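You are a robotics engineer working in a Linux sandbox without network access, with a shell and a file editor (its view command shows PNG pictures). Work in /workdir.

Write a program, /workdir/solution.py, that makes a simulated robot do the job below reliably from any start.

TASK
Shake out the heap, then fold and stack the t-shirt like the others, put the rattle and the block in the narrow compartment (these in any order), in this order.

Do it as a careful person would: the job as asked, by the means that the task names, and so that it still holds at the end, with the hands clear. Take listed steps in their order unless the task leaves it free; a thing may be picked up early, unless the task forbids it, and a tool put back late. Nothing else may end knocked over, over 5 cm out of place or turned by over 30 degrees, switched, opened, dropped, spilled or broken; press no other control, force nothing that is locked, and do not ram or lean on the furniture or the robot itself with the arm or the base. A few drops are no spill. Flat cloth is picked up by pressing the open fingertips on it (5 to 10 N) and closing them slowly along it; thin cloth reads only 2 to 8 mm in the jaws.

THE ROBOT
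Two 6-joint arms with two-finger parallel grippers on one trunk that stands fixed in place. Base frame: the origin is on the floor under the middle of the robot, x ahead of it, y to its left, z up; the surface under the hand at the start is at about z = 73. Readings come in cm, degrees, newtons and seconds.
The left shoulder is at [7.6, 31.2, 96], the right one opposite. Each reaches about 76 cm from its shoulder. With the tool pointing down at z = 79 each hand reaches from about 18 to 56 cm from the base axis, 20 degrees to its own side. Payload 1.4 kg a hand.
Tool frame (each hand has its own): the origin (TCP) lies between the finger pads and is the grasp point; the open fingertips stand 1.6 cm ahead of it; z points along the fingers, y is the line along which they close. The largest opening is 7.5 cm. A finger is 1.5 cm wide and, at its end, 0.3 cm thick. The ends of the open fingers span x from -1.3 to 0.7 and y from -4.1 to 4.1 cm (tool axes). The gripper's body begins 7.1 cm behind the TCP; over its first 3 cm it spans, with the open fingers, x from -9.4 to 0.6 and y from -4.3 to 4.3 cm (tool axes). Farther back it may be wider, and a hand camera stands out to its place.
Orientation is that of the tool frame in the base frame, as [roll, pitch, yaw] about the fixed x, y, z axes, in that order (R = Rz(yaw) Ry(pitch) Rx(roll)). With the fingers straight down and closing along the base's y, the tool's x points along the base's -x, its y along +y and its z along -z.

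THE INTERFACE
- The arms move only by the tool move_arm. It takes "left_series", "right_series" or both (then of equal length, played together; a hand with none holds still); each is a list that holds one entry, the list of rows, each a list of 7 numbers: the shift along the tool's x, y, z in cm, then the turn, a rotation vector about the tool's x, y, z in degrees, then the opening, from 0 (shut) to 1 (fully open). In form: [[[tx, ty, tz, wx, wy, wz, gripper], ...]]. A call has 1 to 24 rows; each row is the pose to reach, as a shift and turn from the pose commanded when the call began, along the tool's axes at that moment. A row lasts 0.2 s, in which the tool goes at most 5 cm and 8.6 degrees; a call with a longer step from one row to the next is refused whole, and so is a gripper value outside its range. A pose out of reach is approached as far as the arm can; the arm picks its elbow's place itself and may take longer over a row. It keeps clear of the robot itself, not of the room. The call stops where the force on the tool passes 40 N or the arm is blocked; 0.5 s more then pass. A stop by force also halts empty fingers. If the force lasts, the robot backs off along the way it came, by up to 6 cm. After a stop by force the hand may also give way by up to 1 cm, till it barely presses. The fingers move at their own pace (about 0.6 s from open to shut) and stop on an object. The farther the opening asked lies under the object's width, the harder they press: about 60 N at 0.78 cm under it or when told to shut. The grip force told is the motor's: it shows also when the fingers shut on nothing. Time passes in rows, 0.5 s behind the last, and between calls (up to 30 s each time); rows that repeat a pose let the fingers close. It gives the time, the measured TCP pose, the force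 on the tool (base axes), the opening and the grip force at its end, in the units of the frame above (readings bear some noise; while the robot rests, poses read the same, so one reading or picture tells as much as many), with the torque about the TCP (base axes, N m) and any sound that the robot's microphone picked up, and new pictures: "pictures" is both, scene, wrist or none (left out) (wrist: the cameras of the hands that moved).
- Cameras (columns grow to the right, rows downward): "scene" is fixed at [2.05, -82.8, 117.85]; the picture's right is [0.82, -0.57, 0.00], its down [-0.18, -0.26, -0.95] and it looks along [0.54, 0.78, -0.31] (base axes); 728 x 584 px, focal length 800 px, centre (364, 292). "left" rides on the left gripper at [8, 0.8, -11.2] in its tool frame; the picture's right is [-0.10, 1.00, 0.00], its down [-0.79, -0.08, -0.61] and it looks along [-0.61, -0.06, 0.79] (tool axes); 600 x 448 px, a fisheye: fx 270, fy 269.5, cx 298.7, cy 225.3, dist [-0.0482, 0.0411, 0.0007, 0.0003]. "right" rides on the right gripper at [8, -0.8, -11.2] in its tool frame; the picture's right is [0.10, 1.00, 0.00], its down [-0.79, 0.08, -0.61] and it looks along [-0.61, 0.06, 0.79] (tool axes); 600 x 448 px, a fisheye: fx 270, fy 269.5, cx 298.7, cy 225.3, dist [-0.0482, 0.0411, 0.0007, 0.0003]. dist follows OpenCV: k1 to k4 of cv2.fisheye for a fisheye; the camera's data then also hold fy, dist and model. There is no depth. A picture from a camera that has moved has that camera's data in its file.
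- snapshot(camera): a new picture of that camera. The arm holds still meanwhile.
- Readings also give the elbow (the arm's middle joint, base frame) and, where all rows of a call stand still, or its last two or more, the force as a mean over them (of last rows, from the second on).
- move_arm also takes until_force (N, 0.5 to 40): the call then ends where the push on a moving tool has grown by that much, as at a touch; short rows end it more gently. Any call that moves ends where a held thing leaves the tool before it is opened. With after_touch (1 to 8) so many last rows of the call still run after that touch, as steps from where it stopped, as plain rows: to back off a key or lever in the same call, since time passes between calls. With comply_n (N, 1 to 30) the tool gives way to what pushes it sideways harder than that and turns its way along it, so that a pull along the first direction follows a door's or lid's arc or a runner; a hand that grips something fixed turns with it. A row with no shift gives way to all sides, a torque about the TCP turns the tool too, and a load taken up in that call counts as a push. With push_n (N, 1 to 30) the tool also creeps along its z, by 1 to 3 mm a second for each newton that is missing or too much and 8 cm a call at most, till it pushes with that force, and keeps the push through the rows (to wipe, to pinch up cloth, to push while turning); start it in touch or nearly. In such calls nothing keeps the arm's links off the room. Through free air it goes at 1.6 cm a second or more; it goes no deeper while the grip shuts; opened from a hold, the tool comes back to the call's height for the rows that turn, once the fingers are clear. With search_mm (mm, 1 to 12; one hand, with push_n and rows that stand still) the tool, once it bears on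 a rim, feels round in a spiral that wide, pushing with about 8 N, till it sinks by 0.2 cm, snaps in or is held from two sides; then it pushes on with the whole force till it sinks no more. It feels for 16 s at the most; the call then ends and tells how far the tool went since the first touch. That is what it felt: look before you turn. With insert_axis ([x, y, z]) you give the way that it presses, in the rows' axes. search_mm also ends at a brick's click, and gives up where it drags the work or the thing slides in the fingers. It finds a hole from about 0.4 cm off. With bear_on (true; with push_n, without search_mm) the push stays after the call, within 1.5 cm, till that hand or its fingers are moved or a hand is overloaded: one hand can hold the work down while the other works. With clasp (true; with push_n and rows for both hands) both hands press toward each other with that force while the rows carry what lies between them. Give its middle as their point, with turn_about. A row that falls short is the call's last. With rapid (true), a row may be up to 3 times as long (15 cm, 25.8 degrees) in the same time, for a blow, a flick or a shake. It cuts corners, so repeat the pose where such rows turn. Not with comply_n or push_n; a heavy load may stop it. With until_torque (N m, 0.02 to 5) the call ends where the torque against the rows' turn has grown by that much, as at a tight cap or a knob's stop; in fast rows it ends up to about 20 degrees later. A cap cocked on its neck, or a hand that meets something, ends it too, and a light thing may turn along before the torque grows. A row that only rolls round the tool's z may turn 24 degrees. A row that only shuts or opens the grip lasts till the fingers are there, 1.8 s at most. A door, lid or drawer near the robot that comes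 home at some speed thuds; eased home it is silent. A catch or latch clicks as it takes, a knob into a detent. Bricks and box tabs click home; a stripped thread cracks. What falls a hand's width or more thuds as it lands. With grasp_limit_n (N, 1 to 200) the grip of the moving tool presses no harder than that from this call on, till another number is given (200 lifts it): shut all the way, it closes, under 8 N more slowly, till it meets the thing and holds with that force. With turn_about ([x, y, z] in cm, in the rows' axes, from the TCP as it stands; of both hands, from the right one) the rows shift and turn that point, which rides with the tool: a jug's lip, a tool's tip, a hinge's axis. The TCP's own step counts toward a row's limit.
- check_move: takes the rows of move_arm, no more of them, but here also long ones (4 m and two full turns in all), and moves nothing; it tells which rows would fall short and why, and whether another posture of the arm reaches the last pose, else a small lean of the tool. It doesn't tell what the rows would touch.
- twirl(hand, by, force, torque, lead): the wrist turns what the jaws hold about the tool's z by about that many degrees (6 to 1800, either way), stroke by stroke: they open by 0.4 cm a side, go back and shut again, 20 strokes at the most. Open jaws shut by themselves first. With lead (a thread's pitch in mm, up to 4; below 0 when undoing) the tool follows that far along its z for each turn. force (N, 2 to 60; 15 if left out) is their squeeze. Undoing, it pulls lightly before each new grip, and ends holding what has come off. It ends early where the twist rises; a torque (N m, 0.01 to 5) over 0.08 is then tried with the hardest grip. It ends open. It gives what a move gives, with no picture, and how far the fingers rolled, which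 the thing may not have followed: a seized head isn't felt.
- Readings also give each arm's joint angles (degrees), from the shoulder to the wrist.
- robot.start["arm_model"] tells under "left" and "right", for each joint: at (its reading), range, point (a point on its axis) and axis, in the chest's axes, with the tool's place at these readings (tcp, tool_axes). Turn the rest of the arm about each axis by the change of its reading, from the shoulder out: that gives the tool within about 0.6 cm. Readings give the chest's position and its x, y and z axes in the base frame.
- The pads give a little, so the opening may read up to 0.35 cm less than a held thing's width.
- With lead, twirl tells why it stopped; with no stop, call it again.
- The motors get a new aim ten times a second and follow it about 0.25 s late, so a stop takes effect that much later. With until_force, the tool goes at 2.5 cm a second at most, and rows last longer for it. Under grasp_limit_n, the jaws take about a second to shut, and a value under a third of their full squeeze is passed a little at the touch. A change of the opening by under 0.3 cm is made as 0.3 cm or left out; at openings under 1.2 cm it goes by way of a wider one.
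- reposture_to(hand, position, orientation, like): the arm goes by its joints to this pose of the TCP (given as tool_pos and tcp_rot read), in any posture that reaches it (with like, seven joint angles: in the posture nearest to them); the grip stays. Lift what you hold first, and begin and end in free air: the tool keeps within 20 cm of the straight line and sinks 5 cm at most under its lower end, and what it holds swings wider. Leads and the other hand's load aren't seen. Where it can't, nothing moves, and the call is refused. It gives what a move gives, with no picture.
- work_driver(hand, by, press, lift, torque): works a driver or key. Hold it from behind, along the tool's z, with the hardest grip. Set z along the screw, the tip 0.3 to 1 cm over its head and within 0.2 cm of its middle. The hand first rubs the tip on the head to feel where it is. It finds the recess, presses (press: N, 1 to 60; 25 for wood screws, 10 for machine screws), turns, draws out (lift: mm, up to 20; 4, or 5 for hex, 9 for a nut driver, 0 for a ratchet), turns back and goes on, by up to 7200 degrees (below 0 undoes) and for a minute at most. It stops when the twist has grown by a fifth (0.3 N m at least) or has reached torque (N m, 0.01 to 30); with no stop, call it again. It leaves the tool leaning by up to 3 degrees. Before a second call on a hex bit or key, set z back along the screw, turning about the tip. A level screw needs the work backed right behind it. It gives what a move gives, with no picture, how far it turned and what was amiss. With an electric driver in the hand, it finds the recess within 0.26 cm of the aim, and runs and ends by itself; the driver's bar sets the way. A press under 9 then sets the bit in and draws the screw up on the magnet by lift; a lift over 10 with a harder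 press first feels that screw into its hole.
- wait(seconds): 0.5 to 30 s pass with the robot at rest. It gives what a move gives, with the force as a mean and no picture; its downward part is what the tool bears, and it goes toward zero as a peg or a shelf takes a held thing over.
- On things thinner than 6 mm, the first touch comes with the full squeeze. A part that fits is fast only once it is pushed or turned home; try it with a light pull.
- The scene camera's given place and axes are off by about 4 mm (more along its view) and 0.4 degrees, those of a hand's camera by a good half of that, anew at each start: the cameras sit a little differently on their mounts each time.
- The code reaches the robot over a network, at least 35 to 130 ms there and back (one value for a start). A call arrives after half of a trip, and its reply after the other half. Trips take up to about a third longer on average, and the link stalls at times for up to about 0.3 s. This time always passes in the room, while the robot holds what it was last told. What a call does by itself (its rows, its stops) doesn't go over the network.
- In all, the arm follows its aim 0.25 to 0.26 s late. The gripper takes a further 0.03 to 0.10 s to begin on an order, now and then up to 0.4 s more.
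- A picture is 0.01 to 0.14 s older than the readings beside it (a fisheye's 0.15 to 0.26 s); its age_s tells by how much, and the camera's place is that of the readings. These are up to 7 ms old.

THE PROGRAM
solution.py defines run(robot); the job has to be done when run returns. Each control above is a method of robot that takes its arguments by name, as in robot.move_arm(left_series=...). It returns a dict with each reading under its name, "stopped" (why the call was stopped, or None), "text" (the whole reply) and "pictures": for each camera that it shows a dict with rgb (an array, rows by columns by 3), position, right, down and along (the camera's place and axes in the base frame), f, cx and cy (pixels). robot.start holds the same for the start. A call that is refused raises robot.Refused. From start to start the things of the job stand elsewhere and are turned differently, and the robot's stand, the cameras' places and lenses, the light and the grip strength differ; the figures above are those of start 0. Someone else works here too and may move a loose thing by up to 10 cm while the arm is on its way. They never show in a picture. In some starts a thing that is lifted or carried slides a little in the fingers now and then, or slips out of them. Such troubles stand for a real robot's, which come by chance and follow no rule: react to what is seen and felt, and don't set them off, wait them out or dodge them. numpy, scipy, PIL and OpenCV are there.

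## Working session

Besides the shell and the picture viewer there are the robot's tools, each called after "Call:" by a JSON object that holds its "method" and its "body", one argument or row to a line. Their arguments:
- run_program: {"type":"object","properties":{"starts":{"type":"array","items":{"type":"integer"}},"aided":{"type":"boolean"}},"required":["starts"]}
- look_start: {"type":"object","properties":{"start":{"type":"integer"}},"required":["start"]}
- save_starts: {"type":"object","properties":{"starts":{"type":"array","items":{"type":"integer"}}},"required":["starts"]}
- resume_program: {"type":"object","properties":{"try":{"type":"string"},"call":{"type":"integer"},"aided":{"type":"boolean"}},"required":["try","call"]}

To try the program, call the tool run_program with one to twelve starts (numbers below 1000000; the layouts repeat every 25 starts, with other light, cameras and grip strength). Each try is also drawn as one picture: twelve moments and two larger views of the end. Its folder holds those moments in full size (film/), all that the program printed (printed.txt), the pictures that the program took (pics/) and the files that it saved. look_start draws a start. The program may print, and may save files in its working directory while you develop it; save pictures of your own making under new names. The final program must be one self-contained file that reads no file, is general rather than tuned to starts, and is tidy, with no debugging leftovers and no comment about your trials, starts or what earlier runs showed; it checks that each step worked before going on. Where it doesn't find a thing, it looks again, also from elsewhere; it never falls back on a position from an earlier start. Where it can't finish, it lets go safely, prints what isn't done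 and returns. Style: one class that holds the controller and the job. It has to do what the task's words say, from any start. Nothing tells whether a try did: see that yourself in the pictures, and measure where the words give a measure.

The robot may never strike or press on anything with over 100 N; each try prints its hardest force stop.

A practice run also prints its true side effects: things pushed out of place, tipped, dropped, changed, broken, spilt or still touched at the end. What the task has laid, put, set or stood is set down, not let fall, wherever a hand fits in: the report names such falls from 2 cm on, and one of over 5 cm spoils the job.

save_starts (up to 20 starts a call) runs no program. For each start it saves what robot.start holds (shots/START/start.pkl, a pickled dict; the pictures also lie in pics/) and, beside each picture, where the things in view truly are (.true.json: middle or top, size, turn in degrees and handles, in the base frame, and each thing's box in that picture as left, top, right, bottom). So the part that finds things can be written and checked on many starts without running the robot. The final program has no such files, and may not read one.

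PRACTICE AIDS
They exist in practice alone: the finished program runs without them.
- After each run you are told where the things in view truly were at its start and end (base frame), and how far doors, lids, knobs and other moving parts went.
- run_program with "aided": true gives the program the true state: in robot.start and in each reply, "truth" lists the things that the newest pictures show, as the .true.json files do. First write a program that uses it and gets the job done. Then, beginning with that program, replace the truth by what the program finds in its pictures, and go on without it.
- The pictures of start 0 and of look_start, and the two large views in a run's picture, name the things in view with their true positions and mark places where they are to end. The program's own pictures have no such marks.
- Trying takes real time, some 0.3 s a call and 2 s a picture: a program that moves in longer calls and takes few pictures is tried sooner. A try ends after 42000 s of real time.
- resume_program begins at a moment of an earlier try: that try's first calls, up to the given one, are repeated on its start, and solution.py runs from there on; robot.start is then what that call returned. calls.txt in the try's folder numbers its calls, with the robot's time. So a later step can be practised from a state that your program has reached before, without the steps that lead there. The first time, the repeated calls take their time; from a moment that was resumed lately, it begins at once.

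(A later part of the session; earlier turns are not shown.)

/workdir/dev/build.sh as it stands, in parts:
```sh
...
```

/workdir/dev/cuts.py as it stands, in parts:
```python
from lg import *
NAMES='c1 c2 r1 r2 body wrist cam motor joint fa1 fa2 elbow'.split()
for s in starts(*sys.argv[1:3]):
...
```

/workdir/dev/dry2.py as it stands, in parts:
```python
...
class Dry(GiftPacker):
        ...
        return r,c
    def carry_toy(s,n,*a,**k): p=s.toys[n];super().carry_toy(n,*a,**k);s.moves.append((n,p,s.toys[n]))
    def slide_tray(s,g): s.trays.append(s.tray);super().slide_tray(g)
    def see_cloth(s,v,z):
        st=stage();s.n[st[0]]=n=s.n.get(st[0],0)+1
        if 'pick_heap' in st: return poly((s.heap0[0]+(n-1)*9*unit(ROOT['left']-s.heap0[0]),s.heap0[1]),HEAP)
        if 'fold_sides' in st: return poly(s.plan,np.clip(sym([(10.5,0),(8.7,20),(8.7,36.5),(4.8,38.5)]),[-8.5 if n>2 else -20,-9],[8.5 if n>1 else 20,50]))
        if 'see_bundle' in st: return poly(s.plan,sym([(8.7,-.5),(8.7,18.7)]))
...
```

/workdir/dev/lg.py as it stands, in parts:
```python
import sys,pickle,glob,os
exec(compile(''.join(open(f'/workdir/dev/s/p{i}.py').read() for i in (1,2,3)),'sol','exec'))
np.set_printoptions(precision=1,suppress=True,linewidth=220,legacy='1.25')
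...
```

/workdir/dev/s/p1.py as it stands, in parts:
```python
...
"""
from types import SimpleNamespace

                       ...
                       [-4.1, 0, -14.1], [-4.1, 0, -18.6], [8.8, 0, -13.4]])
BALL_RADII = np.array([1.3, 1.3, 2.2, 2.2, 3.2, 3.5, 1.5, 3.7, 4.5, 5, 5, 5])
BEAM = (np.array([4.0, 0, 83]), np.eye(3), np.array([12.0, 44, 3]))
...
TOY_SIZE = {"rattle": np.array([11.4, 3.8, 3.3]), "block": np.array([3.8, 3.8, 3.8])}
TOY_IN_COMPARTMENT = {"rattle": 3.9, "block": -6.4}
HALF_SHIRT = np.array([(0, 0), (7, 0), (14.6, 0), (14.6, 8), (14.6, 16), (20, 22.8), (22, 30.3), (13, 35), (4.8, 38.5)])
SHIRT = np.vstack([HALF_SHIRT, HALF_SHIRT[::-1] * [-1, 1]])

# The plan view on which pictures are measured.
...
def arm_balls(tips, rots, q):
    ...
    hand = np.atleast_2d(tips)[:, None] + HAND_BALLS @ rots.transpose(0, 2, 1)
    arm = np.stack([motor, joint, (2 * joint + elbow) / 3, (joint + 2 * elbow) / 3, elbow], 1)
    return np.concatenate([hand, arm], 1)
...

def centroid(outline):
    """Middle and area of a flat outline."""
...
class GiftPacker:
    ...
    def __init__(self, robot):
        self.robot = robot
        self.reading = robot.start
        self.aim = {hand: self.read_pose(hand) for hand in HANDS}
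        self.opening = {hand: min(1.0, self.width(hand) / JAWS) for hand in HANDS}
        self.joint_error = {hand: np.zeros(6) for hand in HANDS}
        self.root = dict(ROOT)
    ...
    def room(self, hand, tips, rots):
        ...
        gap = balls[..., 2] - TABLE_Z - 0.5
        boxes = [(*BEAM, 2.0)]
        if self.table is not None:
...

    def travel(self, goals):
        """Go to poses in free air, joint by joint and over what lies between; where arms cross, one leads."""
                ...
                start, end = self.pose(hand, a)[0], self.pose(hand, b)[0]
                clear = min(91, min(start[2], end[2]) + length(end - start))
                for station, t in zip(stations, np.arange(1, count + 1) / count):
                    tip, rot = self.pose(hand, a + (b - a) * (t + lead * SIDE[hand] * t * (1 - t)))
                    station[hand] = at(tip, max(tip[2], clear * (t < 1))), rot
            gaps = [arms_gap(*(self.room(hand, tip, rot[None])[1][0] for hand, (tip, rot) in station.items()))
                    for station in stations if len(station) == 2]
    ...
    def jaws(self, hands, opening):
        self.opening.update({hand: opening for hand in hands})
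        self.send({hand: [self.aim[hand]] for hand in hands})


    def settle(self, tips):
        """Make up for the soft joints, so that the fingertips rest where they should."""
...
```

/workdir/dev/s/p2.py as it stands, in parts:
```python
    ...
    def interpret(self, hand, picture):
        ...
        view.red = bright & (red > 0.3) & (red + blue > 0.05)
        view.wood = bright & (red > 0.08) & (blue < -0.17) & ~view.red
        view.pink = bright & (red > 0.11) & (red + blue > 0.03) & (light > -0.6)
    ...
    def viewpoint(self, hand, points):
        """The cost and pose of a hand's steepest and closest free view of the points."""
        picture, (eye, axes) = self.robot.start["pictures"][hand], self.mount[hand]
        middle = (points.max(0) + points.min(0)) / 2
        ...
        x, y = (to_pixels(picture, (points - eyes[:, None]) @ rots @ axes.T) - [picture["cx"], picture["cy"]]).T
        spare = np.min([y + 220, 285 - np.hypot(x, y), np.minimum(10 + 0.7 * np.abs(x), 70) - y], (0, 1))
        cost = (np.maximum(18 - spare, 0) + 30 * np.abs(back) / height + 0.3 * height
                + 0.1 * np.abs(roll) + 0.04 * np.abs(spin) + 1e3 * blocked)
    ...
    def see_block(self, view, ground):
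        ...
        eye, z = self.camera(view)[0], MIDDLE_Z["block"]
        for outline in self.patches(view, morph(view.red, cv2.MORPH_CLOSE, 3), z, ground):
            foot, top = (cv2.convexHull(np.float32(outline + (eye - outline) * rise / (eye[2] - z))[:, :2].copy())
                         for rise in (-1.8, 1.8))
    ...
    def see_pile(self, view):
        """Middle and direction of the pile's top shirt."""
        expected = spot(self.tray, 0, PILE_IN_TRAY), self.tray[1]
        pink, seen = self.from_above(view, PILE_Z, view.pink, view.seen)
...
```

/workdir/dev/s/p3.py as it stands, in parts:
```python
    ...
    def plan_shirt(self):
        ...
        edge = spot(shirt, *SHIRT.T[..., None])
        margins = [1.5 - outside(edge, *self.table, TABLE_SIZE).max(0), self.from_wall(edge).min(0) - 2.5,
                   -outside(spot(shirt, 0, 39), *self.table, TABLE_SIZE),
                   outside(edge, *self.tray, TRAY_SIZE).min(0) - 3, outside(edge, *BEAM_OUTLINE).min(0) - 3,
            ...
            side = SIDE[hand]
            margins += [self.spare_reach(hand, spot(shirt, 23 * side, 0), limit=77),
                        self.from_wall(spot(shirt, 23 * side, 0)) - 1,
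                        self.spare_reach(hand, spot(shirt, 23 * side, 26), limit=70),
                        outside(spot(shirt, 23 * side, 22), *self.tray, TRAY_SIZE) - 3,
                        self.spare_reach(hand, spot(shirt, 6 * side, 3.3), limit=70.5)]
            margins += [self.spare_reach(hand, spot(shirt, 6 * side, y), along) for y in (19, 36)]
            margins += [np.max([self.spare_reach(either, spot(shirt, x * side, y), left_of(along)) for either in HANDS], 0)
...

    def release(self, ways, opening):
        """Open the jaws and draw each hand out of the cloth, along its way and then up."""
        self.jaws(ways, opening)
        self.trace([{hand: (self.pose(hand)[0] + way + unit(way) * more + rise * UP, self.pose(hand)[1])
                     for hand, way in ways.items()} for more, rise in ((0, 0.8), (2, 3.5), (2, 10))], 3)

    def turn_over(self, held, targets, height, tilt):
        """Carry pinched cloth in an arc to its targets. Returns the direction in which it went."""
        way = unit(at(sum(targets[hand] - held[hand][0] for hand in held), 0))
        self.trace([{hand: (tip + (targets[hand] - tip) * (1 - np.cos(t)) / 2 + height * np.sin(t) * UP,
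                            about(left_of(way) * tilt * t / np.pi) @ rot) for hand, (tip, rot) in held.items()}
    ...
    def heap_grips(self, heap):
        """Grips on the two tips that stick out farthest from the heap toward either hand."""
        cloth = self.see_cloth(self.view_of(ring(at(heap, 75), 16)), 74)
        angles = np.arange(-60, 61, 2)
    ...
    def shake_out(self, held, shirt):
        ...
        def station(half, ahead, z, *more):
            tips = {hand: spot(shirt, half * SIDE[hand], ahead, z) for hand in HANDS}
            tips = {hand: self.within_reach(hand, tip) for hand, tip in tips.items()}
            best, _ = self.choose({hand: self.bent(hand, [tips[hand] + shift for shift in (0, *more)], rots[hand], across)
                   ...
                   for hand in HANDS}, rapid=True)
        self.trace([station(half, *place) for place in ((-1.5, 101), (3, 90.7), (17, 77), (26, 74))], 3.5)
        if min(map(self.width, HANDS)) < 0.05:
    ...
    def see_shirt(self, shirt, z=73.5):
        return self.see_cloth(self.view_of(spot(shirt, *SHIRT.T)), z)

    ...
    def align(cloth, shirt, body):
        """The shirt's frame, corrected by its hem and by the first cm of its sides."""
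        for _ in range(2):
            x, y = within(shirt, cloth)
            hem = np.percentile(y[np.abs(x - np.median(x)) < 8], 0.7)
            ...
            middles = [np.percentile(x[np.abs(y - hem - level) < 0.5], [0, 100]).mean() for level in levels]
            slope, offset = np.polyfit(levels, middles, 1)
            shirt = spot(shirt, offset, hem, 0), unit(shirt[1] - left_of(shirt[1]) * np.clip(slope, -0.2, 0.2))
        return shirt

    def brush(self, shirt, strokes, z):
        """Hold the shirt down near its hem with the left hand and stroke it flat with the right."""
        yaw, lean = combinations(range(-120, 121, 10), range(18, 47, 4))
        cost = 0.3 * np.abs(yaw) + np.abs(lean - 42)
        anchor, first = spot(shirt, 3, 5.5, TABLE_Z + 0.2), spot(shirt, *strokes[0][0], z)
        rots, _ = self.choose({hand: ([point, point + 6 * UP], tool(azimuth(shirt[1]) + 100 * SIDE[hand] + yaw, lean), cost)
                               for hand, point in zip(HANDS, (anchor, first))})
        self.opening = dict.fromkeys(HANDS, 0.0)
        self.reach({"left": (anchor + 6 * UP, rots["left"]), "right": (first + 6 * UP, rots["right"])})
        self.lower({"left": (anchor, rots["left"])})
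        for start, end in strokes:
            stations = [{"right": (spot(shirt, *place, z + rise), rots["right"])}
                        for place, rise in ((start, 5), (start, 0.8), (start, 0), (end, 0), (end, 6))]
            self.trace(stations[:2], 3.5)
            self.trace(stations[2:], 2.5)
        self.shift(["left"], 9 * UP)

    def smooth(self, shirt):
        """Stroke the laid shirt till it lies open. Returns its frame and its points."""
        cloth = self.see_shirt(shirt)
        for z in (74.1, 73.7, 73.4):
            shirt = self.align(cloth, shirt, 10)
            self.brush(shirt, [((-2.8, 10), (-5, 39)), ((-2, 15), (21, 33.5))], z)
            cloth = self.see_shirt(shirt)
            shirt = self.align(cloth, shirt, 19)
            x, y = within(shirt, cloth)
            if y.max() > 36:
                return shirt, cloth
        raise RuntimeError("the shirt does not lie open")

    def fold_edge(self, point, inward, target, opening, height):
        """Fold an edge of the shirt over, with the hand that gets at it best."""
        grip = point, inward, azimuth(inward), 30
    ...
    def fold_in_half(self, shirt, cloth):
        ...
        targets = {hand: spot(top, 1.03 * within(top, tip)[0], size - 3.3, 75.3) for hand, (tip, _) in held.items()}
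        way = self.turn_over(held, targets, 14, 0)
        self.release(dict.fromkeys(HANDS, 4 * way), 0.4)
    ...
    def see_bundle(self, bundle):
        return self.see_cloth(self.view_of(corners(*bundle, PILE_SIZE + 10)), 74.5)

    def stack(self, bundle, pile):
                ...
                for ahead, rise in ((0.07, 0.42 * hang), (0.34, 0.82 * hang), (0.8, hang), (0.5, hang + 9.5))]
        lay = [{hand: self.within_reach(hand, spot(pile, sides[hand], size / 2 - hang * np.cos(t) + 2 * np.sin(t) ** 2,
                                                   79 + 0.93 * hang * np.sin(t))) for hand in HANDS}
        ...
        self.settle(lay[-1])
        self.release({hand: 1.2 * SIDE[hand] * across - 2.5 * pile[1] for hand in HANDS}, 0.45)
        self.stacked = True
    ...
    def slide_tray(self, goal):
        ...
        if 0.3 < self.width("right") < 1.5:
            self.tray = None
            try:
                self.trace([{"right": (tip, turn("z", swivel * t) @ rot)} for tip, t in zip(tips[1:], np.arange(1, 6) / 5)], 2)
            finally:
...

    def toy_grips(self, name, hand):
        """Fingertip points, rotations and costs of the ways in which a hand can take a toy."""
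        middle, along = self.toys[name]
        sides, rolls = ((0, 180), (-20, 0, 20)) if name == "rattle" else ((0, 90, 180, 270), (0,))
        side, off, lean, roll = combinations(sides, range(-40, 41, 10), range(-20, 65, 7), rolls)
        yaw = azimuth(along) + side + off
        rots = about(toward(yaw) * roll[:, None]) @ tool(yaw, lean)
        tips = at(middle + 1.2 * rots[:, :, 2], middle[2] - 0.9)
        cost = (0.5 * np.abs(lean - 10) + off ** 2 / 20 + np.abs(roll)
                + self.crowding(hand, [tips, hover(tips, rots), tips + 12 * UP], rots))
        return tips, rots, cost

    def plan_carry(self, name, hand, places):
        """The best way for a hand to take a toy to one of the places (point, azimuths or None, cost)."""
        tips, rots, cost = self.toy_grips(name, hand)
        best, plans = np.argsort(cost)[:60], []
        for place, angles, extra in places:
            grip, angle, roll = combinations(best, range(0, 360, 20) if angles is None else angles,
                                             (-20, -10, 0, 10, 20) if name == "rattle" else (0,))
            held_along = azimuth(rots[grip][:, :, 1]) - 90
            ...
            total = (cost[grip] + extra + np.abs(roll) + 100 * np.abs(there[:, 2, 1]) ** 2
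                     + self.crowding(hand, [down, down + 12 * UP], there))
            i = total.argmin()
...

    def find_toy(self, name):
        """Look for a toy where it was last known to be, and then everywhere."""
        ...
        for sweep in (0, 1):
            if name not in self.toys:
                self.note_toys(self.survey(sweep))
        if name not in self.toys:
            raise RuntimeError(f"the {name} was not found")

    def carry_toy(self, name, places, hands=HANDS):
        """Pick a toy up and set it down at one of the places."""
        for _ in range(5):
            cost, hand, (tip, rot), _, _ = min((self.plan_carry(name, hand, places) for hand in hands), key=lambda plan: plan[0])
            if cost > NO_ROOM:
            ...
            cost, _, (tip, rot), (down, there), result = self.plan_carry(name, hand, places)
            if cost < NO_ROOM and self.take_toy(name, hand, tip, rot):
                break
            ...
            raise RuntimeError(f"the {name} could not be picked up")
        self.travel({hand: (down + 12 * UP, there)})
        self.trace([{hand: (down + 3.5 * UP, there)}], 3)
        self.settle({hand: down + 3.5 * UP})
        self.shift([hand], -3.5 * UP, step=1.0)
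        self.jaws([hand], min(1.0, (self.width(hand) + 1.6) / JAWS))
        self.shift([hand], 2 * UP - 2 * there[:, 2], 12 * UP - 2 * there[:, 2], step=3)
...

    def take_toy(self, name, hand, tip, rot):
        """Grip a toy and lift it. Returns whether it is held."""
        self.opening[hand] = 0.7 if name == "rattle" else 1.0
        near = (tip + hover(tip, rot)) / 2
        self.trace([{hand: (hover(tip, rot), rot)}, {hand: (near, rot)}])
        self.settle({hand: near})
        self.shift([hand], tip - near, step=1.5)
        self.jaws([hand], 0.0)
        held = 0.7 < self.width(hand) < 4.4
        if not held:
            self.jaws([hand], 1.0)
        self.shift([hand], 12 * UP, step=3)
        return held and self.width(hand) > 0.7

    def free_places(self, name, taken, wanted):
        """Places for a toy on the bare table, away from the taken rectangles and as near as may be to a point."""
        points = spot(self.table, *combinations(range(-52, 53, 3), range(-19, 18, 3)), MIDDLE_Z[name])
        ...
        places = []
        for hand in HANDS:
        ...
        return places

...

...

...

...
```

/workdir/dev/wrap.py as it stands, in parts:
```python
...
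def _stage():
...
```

```bash
cd /workdir/dev; cp -r s s020; cat > /tmp/e.py <<'E'
import sys; sys.path.insert(0,'/workdir/dev')
from ed import *
rep("from types import SimpleNamespace","from contextlib import suppress\nfrom types import SimpleNamespace")
rep("1.5, 3.7, 4.5, 5, 5, 5])","1.5, 3.7, 4.5, 5, 5, 5, 5])")
rep("(joint + 2 * elbow) / 3, elbow], 1)","(joint + 2 * elbow) / 3, elbow, 0.6 * elbow], 1)")
rep("boxes = [(*BEAM, 2.0)]","boxes = [(*BEAM, 3.8)]")
rep("SHIRT = np.vstack([HALF_SHIRT, HALF_SHIRT[::-1] * [-1, 1]])","SHIRT = np.vstack([HALF_SHIRT, HALF_SHIRT[::-1] * [-1, 1]])\nSLEEVE_RISE, ARC = 2.0, 12")
rep("HALF_SHIRT = np.array([(0, 0), (7, 0), (14.6, 0), (14.6, 8), (14.6, 16), (20, 22.8), (22, 30.3), (13, 35), (4.8, 38.5)])",
    "HALF_SHIRT = np.array([(4.8, 0), (14.6, 0), (14.6, 8), (14.6, 16), (20, 22.8), (23, 29), (13, 35), (4.8, 38.5)])")
rep('''def centroid(outline):''','''def grown(seeds, mask):
    """The patches of a mask that hold a seed."""
    labels = cv2.connectedComponents(mask.astype(np.uint8))[1]
    return mask & np.isin(labels, labels[seeds & mask])


def centroid(outline):''')
fn('within_reach','''
    def within_reach(self, hand, tip, margin=2):
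        """The nearest point that the hand gets to, with a margin to the wall."""
        if self.table is not None:
            tip = tip - self.table[1] * max(0, margin - self.from_wall(tip))
        out = at(tip - self.root[hand], 0)
        return tip - unit(out) * max(0, length(out) - np.interp(tip[2], [74, 90, 105, 115], [72.5, 76, 76, 73.5]))

    def ground(self, point, radius=0):
        """Height of the table, or of the pile if that lies within a radius of the point."""
        if self.tray is None or outside(point, *self.pile(), PILE_SIZE) > radius:
            return TABLE_Z
        return PILE_Z + 3 * self.stacked

    def pile(self):
        return spot(self.tray, 0, PILE_IN_TRAY), self.tray[1]
''')
rep("def travel(self, goals):","def travel(self, goals, height=91):")
rep("clear = min(91, min(start[2], end[2]) + length(end - start))","clear = min(height, min(start[2], end[2]) + length(end - start))")
rep("""                    station[hand] = at(tip, max(tip[2], clear * (t < 1))), rot
""","""                    if t < 1:
                        tip = self.within_reach(hand, at(tip, max(tip[2], clear, self.ground(tip, 12) + 5)), 8)
                    station[hand] = tip, rot
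""")
rep("""        self.send({hand: [self.aim[hand]] for hand in hands})


""","""        self.send({hand: [self.aim[hand]] for hand in hands})

""")
rep("""        self.tray = None
        self.toys = {}""","""        self.tray = None
        self.home = None
        self.toys = {}""")
# ---- seeing
rep('''        """The cost and pose of a hand's steepest and closest free view of the points."""
''','''        """The cost and pose of a hand's steepest and closest free view of a polygon."""
        points = np.linspace(points, np.roll(points, 1, 0), 32 // len(points), endpoint=False).reshape(-1, 3)
''')
rep("np.minimum(10 + 0.7 * np.abs(x), 70) - y], (0, 1))","np.clip(1.7 * np.abs(x) - 85, -47, 70) - y], (0, 1))")
rep("cost = (np.maximum(18 - spare, 0) + 30","cost = (np.maximum(20 - spare, 0) + 30")
rep("""        for outline in self.patches(view, morph(view.red, cv2.MORPH_CLOSE, 3), z, ground):
""","""        blurred = self.patches(view, morph(grown(view.red, view.reddish), cv2.MORPH_CLOSE, 3), z, view.table)
        for outline in blurred + self.patches(view, morph(view.red, cv2.MORPH_CLOSE, 3), z, ground):
""")
rep("""        view.wood = bright""","""        view.reddish = bright & (red > 0.11)
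        view.wood = bright""")
fn('see_cloth','''
    def see_cloth(self, area, z):
        """The points of the plan view that the shirt covers, taking its edges to lie at height z."""
        for _ in range(3):
            view = self.view_of(area)
            mask, seen = self.from_above(view, z, view.cloth, view.seen)
            parts = outlines(morph(mask & (outside(GRID, *self.table, TABLE_SIZE) < 2), cv2.MORPH_OPEN, 1))
            mask = filled(mask.shape, [part for part in parts if cv2.contourArea(part) > 0.15 * cv2.contourArea(parts[0])])
            found = mask.sum() > 120 * CELLS_PER_CM ** 2
            if found and seen[morph(mask, cv2.MORPH_DILATE, 1)].all():
                break
            area = 1.25 * (area - area.mean(0)) + at((GRID[mask] if found else area).mean(0), z)
        if not found:
            raise RuntimeError("the shirt is not in view")
        return GRID[mask].astype(float)
''')
rep("expected = spot(self.tray, 0, PILE_IN_TRAY), self.tray[1]","expected = self.pile()")
rep("self.see_cloth(self.view_of(ring(at(heap, 75), 16)), 74)","self.see_cloth(ring(at(heap, 75), 16), 74)")
rep("self.see_cloth(self.view_of(spot(shirt, *SHIRT.T)), z)","self.see_cloth(spot(shirt, *SHIRT.T), z)")
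rep("self.see_cloth(self.view_of(corners(*bundle, PILE_SIZE + 10)), 74.5)","self.see_cloth(corners(*bundle, PILE_SIZE + 6), 74.5)")
# ---- plan
rep("self.from_wall(edge).min(0) - 2.5,","self.from_wall(edge).min(0) - 2.5,\n                   self.from_wall(spot(shirt, 0, -4)) - 2,")
rep("for y in (19, 36)]","for y in (18, 34)]")
rep("""            margins += [self.spare_reach(hand, spot(shirt, 23 * side, 0), limit=77),
                        self.from_wall(spot(shirt, 23 * side, 0)) - 1,
                        self.spare_reach(hand, spot(shirt, 23 * side, 26), limit=70),
                        outside(spot(shirt, 23 * side, 22), *self.tray, TRAY_SIZE) - 3,""","""            cuff = 23 * side - 1.6
            margins += [self.spare_reach(hand, spot(shirt, cuff, -1), limit=78),
                        self.from_wall(spot(shirt, cuff, -1)),
                        self.spare_reach(hand, spot(shirt, cuff, 25), limit=70),
                        outside(spot(shirt, cuff, 22), *self.tray, TRAY_SIZE) - 3,""")
rep("tips = {hand: spot(shirt, half * SIDE[hand], ahead, z) for hand in HANDS}\n            tips = {hand: self.within_reach(hand, tip) for hand, tip in tips.items()}",
    "tips = {hand: self.within_reach(hand, spot(shirt, half * SIDE[hand] - 1.6, ahead, z)) for hand in HANDS}")
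rep("((-1.5, 101), (3, 90.7), (17, 77), (26, 74))","((-3, 101), (1.5, 90.7), (15.5, 77), (24.5, 74))")
fn('release','''
    def release(self, ways, opening):
        """Open the jaws and draw each hand out of the cloth, along its way as far as it can, and then up."""
        self.jaws(ways, opening)
        try:
            self.trace([{hand: (self.pose(hand)[0] + way + unit(way) * more + rise * UP, self.pose(hand)[1])
                         for hand, way in ways.items()} for more, rise in ((0, 0.8), (2, 3.5), (2, 10))], 3)
        except RuntimeError:
            self.shift(ways, 10 * UP - sum(ways.values()) / len(ways))
''')
rep("""            slope, offset = np.polyfit(levels, middles, 1)
            shirt = spot(shirt, offset, hem, 0), unit(shirt[1] - left_of(shirt[1]) * np.clip(slope, -0.2, 0.2))
""","""            slope = np.clip(np.polyfit(levels, middles, 1)[0], -0.1, 0.1)
            offset = np.median(middles - slope * np.array(levels))
            shirt = spot(shirt, offset, hem, 0), unit(shirt[1] - left_of(shirt[1]) * slope)
""")
rep("shirt = self.align(cloth, shirt, 10)","shirt = self.align(cloth, shirt, 15)")
fn('brush','''
    def brush(self, shirt, strokes, z):
        """Hold the shirt down near its hem with the left hand and stroke it flat with the right."""
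        yaw, lean = combinations(range(-120, 121, 10), range(18, 47, 4))
        cost = 0.3 * np.abs(yaw) + np.abs(lean - 42)
        anchor, first = spot(shirt, 3, 5.5, TABLE_Z + 0.2), spot(shirt, *strokes[0][0], z)
        rots, _ = self.choose({hand: ([point, point + 6 * UP], tool(azimuth(shirt[1]) + 100 * SIDE[hand] + yaw, lean), cost)
                               for hand, point in zip(HANDS, (anchor, first))})
        self.opening = dict.fromkeys(HANDS, 0.0)
        self.reach({"left": (anchor + 6 * UP, rots["left"]), "right": (first + 6 * UP, rots["right"])})
        self.lower({"left": (anchor, rots["left"])})
        for start, end in strokes:
            stations = [{"right": (spot(shirt, *place, z + rise), rots["right"])}
                        for place, rise in ((start, 5), (start, 0.8), (start, 0), (end, 0), (end, 6))]
            self.trace(stations[:2], 3.5)
            with suppress(RuntimeError):
                self.trace(stations[2:], 2.5)
        self.shift(["left"], 9 * UP)
        self.raise_hands(79)
''')
fn('smooth','''
    def smooth(self, shirt):
        """Stroke the laid shirt till it lies open. Returns its frame and its points."""
        cloth = self.see_shirt(shirt)
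        for z in (74.1, 73.8, 73.5):
            shirt = self.align(cloth, shirt, 15)
            self.brush(shirt, [((-2.8, 10), (-5, 39)), ((-2, 15), (21, 33.5))], z)
            cloth = self.see_shirt(shirt)
            shirt = self.align(cloth, shirt, 19)
            x, y = within(shirt, cloth)
            if all(np.hypot(x - side * right, y - ahead).min() < 0.5
                   for side in (1, -1) for right, ahead in ((11, 3), (11, 16), (16, 26), (11, 31), (6, 34.5))):
                return shirt, cloth
        raise RuntimeError("the shirt does not lie open")
''')
fn('fold_sides','''
    def fold_sleeve(self, shirt, cloth, side):
        out = spot((0, shirt[1]), 0.97 * side, -0.26, 0)
        point = farthest(cloth[np.abs(within(shirt, cloth)[1] - 27) < 2], out, 2) - 2.6 * out
        x, y = within(shirt, point)
        self.fold_edge(point, -out, spot(shirt, 18.6 * side - x, y + SLEEVE_RISE, 75.5 + 0.3 * side), 0.5, 0.7 * (abs(x) - 8))

    def fold_sides(self, shirt, cloth):
        """Fold in the sleeves, then the corners of the hem. Returns the points of the strip."""
        for side in (-1, 1):
            self.fold_sleeve(shirt, cloth, side)
        folded = []
        for _ in range(6):
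            cloth = self.see_shirt(shirt, 74)
            x, y = within(shirt, cloth)
            y -= y.min()
            sleeves = x[np.abs(y - 27) < 2]
            if np.abs(sleeves).max() > 14:
                self.fold_sleeve(shirt, cloth, np.sign(sleeves.max() + sleeves.min()))
                continue
            middle = sleeves.mean()
            widths = {side: np.percentile(side * (x[y < 6] - middle), 99.5) for side in (1, -1)}
            if sum(widths.values()) < 19.3 + 0.6 * max(0, len(folded) - 1):
                return cloth
            side = max(widths, key=lambda side: widths[side] - 1.5 * folded.count(side))
            folded.append(side)
            out = -side * left_of(shirt[1])
            point = farthest(cloth[np.abs(y - 4.5) < 0.7], out) - 3.2 * out
            self.fold_edge(point, -out, spot(shirt, middle + 5.5 * side, within(shirt, point)[1], 74.6), 0.7, 3.5)
        raise RuntimeError("the shirt's sides stick out")
''')
rep("self.turn_over(held, targets, 14, 0)","self.turn_over(held, targets, ARC, 0)")
rep("size / 2 - hang * np.cos(t) + 2 * np.sin(t) ** 2,","size / 2 + 1.2 - hang * np.cos(t) + np.sin(t) ** 2,")
rep("1.2 * SIDE[hand] * across - 2.5 * pile[1]","0.6 * SIDE[hand] * across - 2.5 * pile[1]")
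# ---- toys
rep('''TOY_IN_COMPARTMENT = {''','''TOY_OPENING = {"rattle": 0.55, "block": 0.9}
TOY_IN_COMPARTMENT = {''')
fn('toy_grips','''
    def toy_grips(self, name, hand):
        """Fingertip points, rotations and costs of the ways in which a hand can take a toy."""
        middle, along = self.toys[name]
        sides, rolls = ((0, 180), (-20, 0, 20)) if name == "rattle" else ((0, 90, 180, 270), (0,))
        side, off, lean, roll = combinations(sides, range(-40, 41, 10), range(-20, 65, 7), rolls)
        yaw = azimuth(along) + side + off
        rots = about(toward(yaw) * roll[:, None]) @ tool(yaw, lean)
        tips = at(middle + 1.2 * rots[:, :, 2], middle[2] - 1.3)
        cost = (0.5 * np.abs(lean - 10) + off ** 2 / 20 + np.abs(roll)
                + self.crowding(hand, [tips, hover(tips, rots), tips + 8 * UP], rots))
        fingers = middle + np.multiply.outer([1, -1], rots[:, :, 1]) * TOY_OPENING[name] * JAWS / 2
        for other in self.toys.keys() - {name}:
            cost += 60 * np.maximum(2 - outside(fingers, *self.toys[other], TOY_SIZE[other]).min(0), 0)
        return tips, rots, cost

    def easiest(self, names):
        return min(names, key=lambda name: min(self.toy_grips(name, hand)[2].min() for hand in HANDS))
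''')
rep("self.crowding(hand, [down, down + 12 * UP], there))","self.crowding(hand, [down, down + 10 * UP], there))")
rep("""        self.travel({hand: (down + 12 * UP, there)})
        self.trace([{hand: (down + 3.5 * UP, there)}], 3)
        self.settle({hand: down + 3.5 * UP})
        self.shift([hand], -3.5 * UP, step=1.0)
""","""        self.travel({hand: (at(down, max(81, self.ground(down, 12) + 5)), there)}, 81.5)
        self.trace([{hand: (down + 4 * UP, there)}], 3)
        self.settle({hand: down + 4 * UP})
        self.shift([hand], -3.8 * UP, step=1.0)
""")
fn('take_toy','''
    def take_toy(self, name, hand, tip, rot):
        """Grip a toy and lift it. Returns whether it is held."""
        self.opening[hand] = TOY_OPENING[name]
        near = (tip + hover(tip, rot)) / 2
        self.trace([{hand: (hover(tip, rot), rot)}, {hand: (near, rot)}])
        self.settle({hand: near})
        self.shift([hand], tip - near, step=1.5)
        if self.measured(hand)[2] < tip[2] + 2:
            self.jaws([hand], 0.0)
        held = self.opening[hand] == 0 and 0.7 < self.width(hand) < 4.4
        if not held:
            self.jaws([hand], TOY_OPENING[name])
        self.shift([hand], 8 * UP, step=2)
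        return held and self.width(hand) > 0.7
''')
fn('free_places','''
    def free_places(self, name, taken, wanted):
        """Places for a toy on the bare table, away from its edges and the taken rectangles, and near a point."""
        right, ahead = combinations(range(-52, 53, 2), range(-19, 18, 2))
        points = spot(self.table, right, ahead, MIDDLE_Z[name])
        taken = taken + [(*toy, TOY_SIZE[other]) for other, toy in self.toys.items() if other != name]
        gap = np.min([outside(points, *area) for area in taken + [(*self.tray, TRAY_SIZE), BEAM_OUTLINE]], 0)
        brink = np.minimum(TABLE_SIZE[1] / 2 - np.abs(right), TABLE_SIZE[0] / 2 + ahead)
        places = []
        for hand in HANDS:
            cost = (15 * np.maximum(TOY_SIZE[name][0] / 2 + 5 - gap, 0) + 0.3 * length(points - wanted)
                    + 3 * np.maximum(np.abs(length(points - ROOT[hand]) - 38) - 12, 0) + 0.4 * np.maximum(16 - brink, 0) ** 2)
            places += [(points[i], None, cost[i]) for i in np.argsort(cost)[:12:4]]
        return places
''')
rep("""        for name in sorted(self.toys, key=lambda name: -length(self.toys[name][0] - heap)):
            if min(outside(corners(*self.toys[name], TOY_SIZE[name]), *area).min() for area in taken) < 3:
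                self.carry_toy(name, self.free_places(name, taken, self.toys[name][0]))
""","""        self.find_missing()
        names = [name for name, toy in self.toys.items()
                 if min(outside(corners(*toy, TOY_SIZE[name]), *area).min() for area in taken) < 3]
        while names:
            name = self.easiest(names)
            self.carry_toy(name, self.free_places(name, taken, self.toys[name][0]))
            names.remove(name)
""")
rep('''    def carry_toy(self, name, places, hands=HANDS):''','''    def find_missing(self):
        for name in TOYS:
            if name not in self.toys:
                self.find_toy(name)

    def carry_toy(self, name, places):''')
rep("for hand in hands), key=lambda plan: plan[0])","for hand in HANDS), key=lambda plan: plan[0])")
rep("""        if name not in self.toys:
            self.find_toy(name)
        for _ in range(3):
            angles""","""        for _ in range(2):
            angles""")
rep('''    # ---- The job ----
''','''    def pack_toys(self):
        self.find_missing()
        for _ in TOYS:
            loose = [name for name in TOYS if not self.packed(name)]
            if loose:
                self.pack_toy(self.easiest(loose))

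    # ---- The job ----
''')
t=open('/workdir/dev/s/p3.py').read()
t=t[:t.index('    def let_go(self):')]+'''    def raise_hands(self, z):
        for hand in HANDS:
            if self.pose(hand)[0][2] < z:
                self.shift([hand], (z + 2 - self.pose(hand)[0][2]) * UP, step=2.5)

    def let_go(self):
        """Set down whatever the hands hold, open them and raise them."""
        holding = {hand: self.pose(hand) for hand in HANDS if self.opening[hand] == 0 and self.width(hand) > 0.04}
        if holding:
            with suppress(*self.troubles):
                self.trace([{hand: (at(tip, min(tip[2], self.ground(tip, 2) + 1.5)), rot)
                             for hand, (tip, rot) in holding.items()}], 2.5)
        with suppress(*self.troubles):
            self.jaws(HANDS, 0.75)
        with suppress(*self.troubles):
            self.raise_hands(88)

    def attempt(self, step, *arguments, tries=4):
        """Do a step; where it fails, let go and begin it anew."""
        for left in reversed(range(tries)):
            try:
                return step(*arguments)
            except self.troubles as trouble:
                print(f"{step.__name__}: {trouble}")
                self.let_go()
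                if not left:
                    raise

    def fold_shirt(self, heap, shirt):
        self.shake_out(self.pick_heap(heap), shirt)
        shirt, cloth = self.smooth(shirt)
        return self.fold_in_half(shirt, self.fold_sides(shirt, cloth))

    def work(self):
        heap = self.attempt(self.take_stock, tries=2)
        self.home = self.tray
        shirt = self.plan_shirt()
        self.attempt(self.make_room, heap, shirt)
        bundle = self.attempt(self.fold_shirt, heap, shirt, tries=1)
        view = self.attempt(self.bring_tray, self.plan_tray(bundle)[1], 2.5)
        self.attempt(self.stack, bundle, self.see_pile(view), tries=1)
        self.finish()

    def finish(self):
        self.find_tray()
        self.attempt(self.pack_toys, tries=6)
        self.attempt(self.bring_tray, self.clear_of_beam(self.home, 2.5), 1.3)


def run(robot):
    GiftPacker(robot).work()
'''
open('/workdir/dev/s/p3.py','w').write(t)
rep("        self.reading = robot.start\n","        self.troubles = RuntimeError, robot.Refused\n        self.reading = robot.start\n")
E
python /tmp/e.py; sed -i 's/def see_cloth(s,v,z):/def see_cloth(s,v,z):\n        s.view_of(v)/' dry2.py; sed -i 's/fa2 elbow/fa2 elbow upper/' cuts.py
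cat > tb.py <<'E'
from lg import *
for s in starts(*sys.argv[1:3]):
    L=Log(sys.argv[1],s);o={k:[] for k in TOYS};miss={k:0 for k in TOYS};near={k:[] for k in TOYS};ns=L.find('look')
    for n in ns:
        if n+1 in ns: continue
        st=L.M[n]['stage']
        if not any(k in st for k in ('take_stock','carry_toy','find_toy')) or n>150: continue
        for h in L.hands(n):
            v=L.view(n,h)
            if 'take_stock' in st: S=L.M[L.find('take_stock')[-1]+1]['state'];L.g.joint_error,L.g.root=S['joint_error'],S['root']
            hov=st[-2]=='carry_toy';F=L.g.see_toys(v,None if hov else v.table)
            for k in TOYS:
                B=np.array(L.truth(n,k)['centre']);eye,ax=L.g.camera(v);u=to_pixels(v.picture,(B-eye)@ax.T).astype(int)
                if k in F: (near if hov and length(B-eye)<20 else o)[k].append(length(F[k][0]-B))
                elif 45<u[0]<555 and 45<u[1]<400 and v.seen[u[1]-40:u[1]+40,u[0]-40:u[0]+40].all(): miss[k]+=1
    print(s,*[f"{k} n{len(o[k])} miss{miss[k]} med{np.median(o[k] or [0]):.1f} max{max(o[k] or [0]):.1f} near{np.array(near[k])}" for k in TOYS],flush=True)
E
python tb.py 020 all
```

```text
0 rattle n4 miss1 med0.4 max0.5 near[0.5 0.4 0.4] block n5 miss0 med0.2 max0.4 near[0.3 0.5]
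3 rattle n6 miss0 med0.1 max0.8 near[0.2 0.3 0.3] block n4 miss0 med0.2 max1.3 near[0.6 0.6]
4 rattle n13 miss3 med0.5 max1.2 near[0.7 0.7] block n26 miss0 med0.4 max1.9 near[]
6 rattle n6 miss0 med0.6 max0.6 near[0.7 0.3 0.6] block n7 miss0 med0.6 max0.9 near[0.7 0.6]
8 rattle n6 miss0 med0.2 max0.4 near[0.5 0.4] block n6 miss0 med0.3 max0.9 near[0.4 0.6]
9 rattle n12 miss10 med0.6 max1.0 near[0.5 0.5] block n14 miss0 med0.3 max0.8 near[1.1]
10 rattle n4 miss1 med0.5 max0.6 near[0.3 0.8] block n5 miss1 med0.2 max0.6 near[0.2 1. ]
15 rattle n7 miss0 med0.7 max0.9 near[0.3 0.7] block n5 miss0 med0.7 max0.9 near[0.2 0.6]
16 rattle n6 miss0 med0.2 max0.3 near[1.4 1.3] block n6 miss0 med0.2 max1.8 near[2.2 0.9]
18 rattle n9 miss0 med0.3 max1.0 near[0.2 0.2 0.2] block n3 miss0 med0.3 max0.5 near[0.5 0.5 0.3 0.4 0.4 0.4]
20 rattle n7 miss0 med0.4 max0.8 near[0.3 1.1 1.2] block n6 miss0 med0.2 max1.5 near[0.4]
22 rattle n4 miss1 med0.2 max0.2 near[0.2 0.3 0.4 0.2] block n6 miss0 med0.4 max0.5 near[0.3 0.5 0.4 0.6]
```

```bash
cd /workdir/dev; bash dall.sh 2>&1 | cut -c1-260
```

```text
fold_shirt: the shirt is out of reach
4 a 235 T 144+9 toys 1 fold_in_half.pinch:cost=-9957.1 EXC RuntimeError('the shirt is out of reach') ['attempt:1339', 'fold_shirt:1349', 'fold_in_half:1075', 'pinch_end:1070', 'pinch:875']
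6 a 220 T 297+17 toys 4  
8 a 220 T 315+19 toys 4  
9 a 165 T 303+18 toys 6  
10 a 230 T 305+18 toys 4  
13 a 230 T 283+17 toys 4  
15 a 235 T 286+17 toys 4  
19 a 240 T 309+19 toys 4  
20 a 220 T 300+18 toys 4  
16 a 180 T 280+16 toys 4  
0 a 170 T 314+19 toys 6  
1 a 170 T 308+20 toys 6  
2 a 180 T 315+20 toys 6  
3 a 180 T 312+20 toys 5  
5 a 180 T 311+19 toys 6  
7 a 180 T 315+20 toys 6  
11 a 180 T 286+20 toys 6  
12 a 175 T 294+20 toys 5  
14 a 180 T 311+20 toys 6  
17 a 175 T 295+19 toys 5  
18 a 165 T 321+20 toys 6  
21 a 180 T 311+21 toys 6  
22 a 180 T 297+20 toys 5  
23 a 155 T 298+21 toys 5  
24 a 185 T 253+19 toys 4 smooth.brush:rgap=-1.0 
```

View /tmp/v.png

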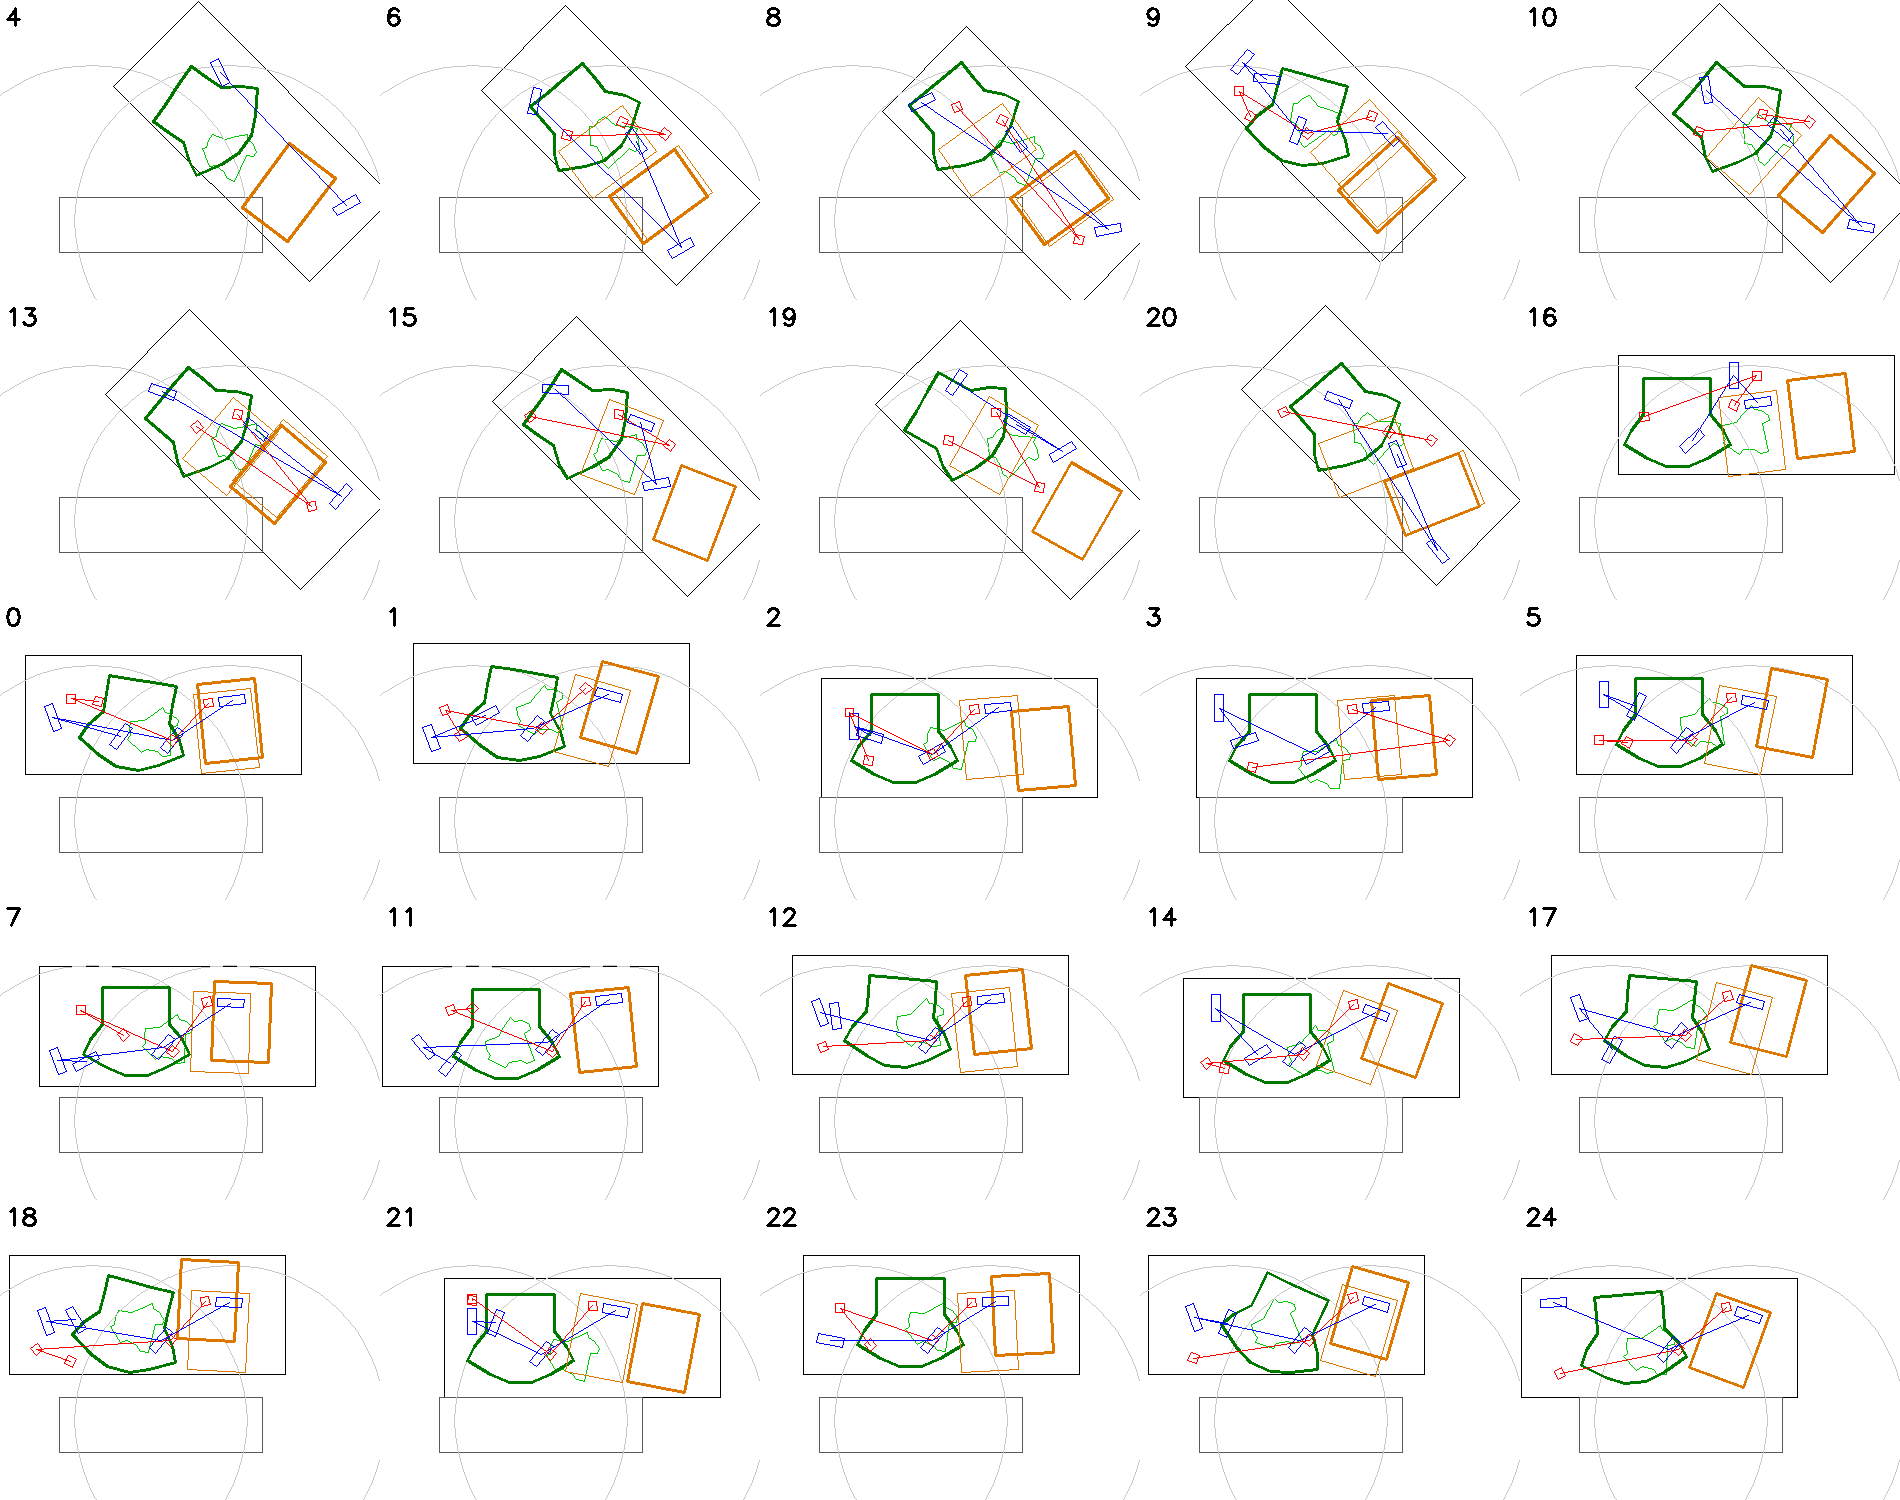

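```bash
cd /workdir/dev; python - <<'E'
from ed import *
rep("for y in (18, 34)]","for y in (18, 36)]")
t=open('wrap.py').read()
t=t.replace("def _stage():","VARIANT = {26:0, 31:1, 2:2, 34:3, 30:4, 40:5, 13:0, 39:1, 45:2, 21:3, 23:4, 49:5}.get(START, 0)\nSLEEVE_RISE, ARC = (1.0, 2.0, 3.0)[VARIANT % 3], (10, 14)[VARIANT // 3]\nprint('variant', START, SLEEVE_RISE, ARC)\ndef _stage():",1)
open('wrap.py','w').write(t)
E
python dry2.py "[4,10,3]"; bash build.sh wrap.py
```

```text
4 a 230 T 284+18 toys 4  
10 a 230 T 302+18 toys 4  
3 a 180 T 312+20 toys 5  
1413 ../solution.py
```

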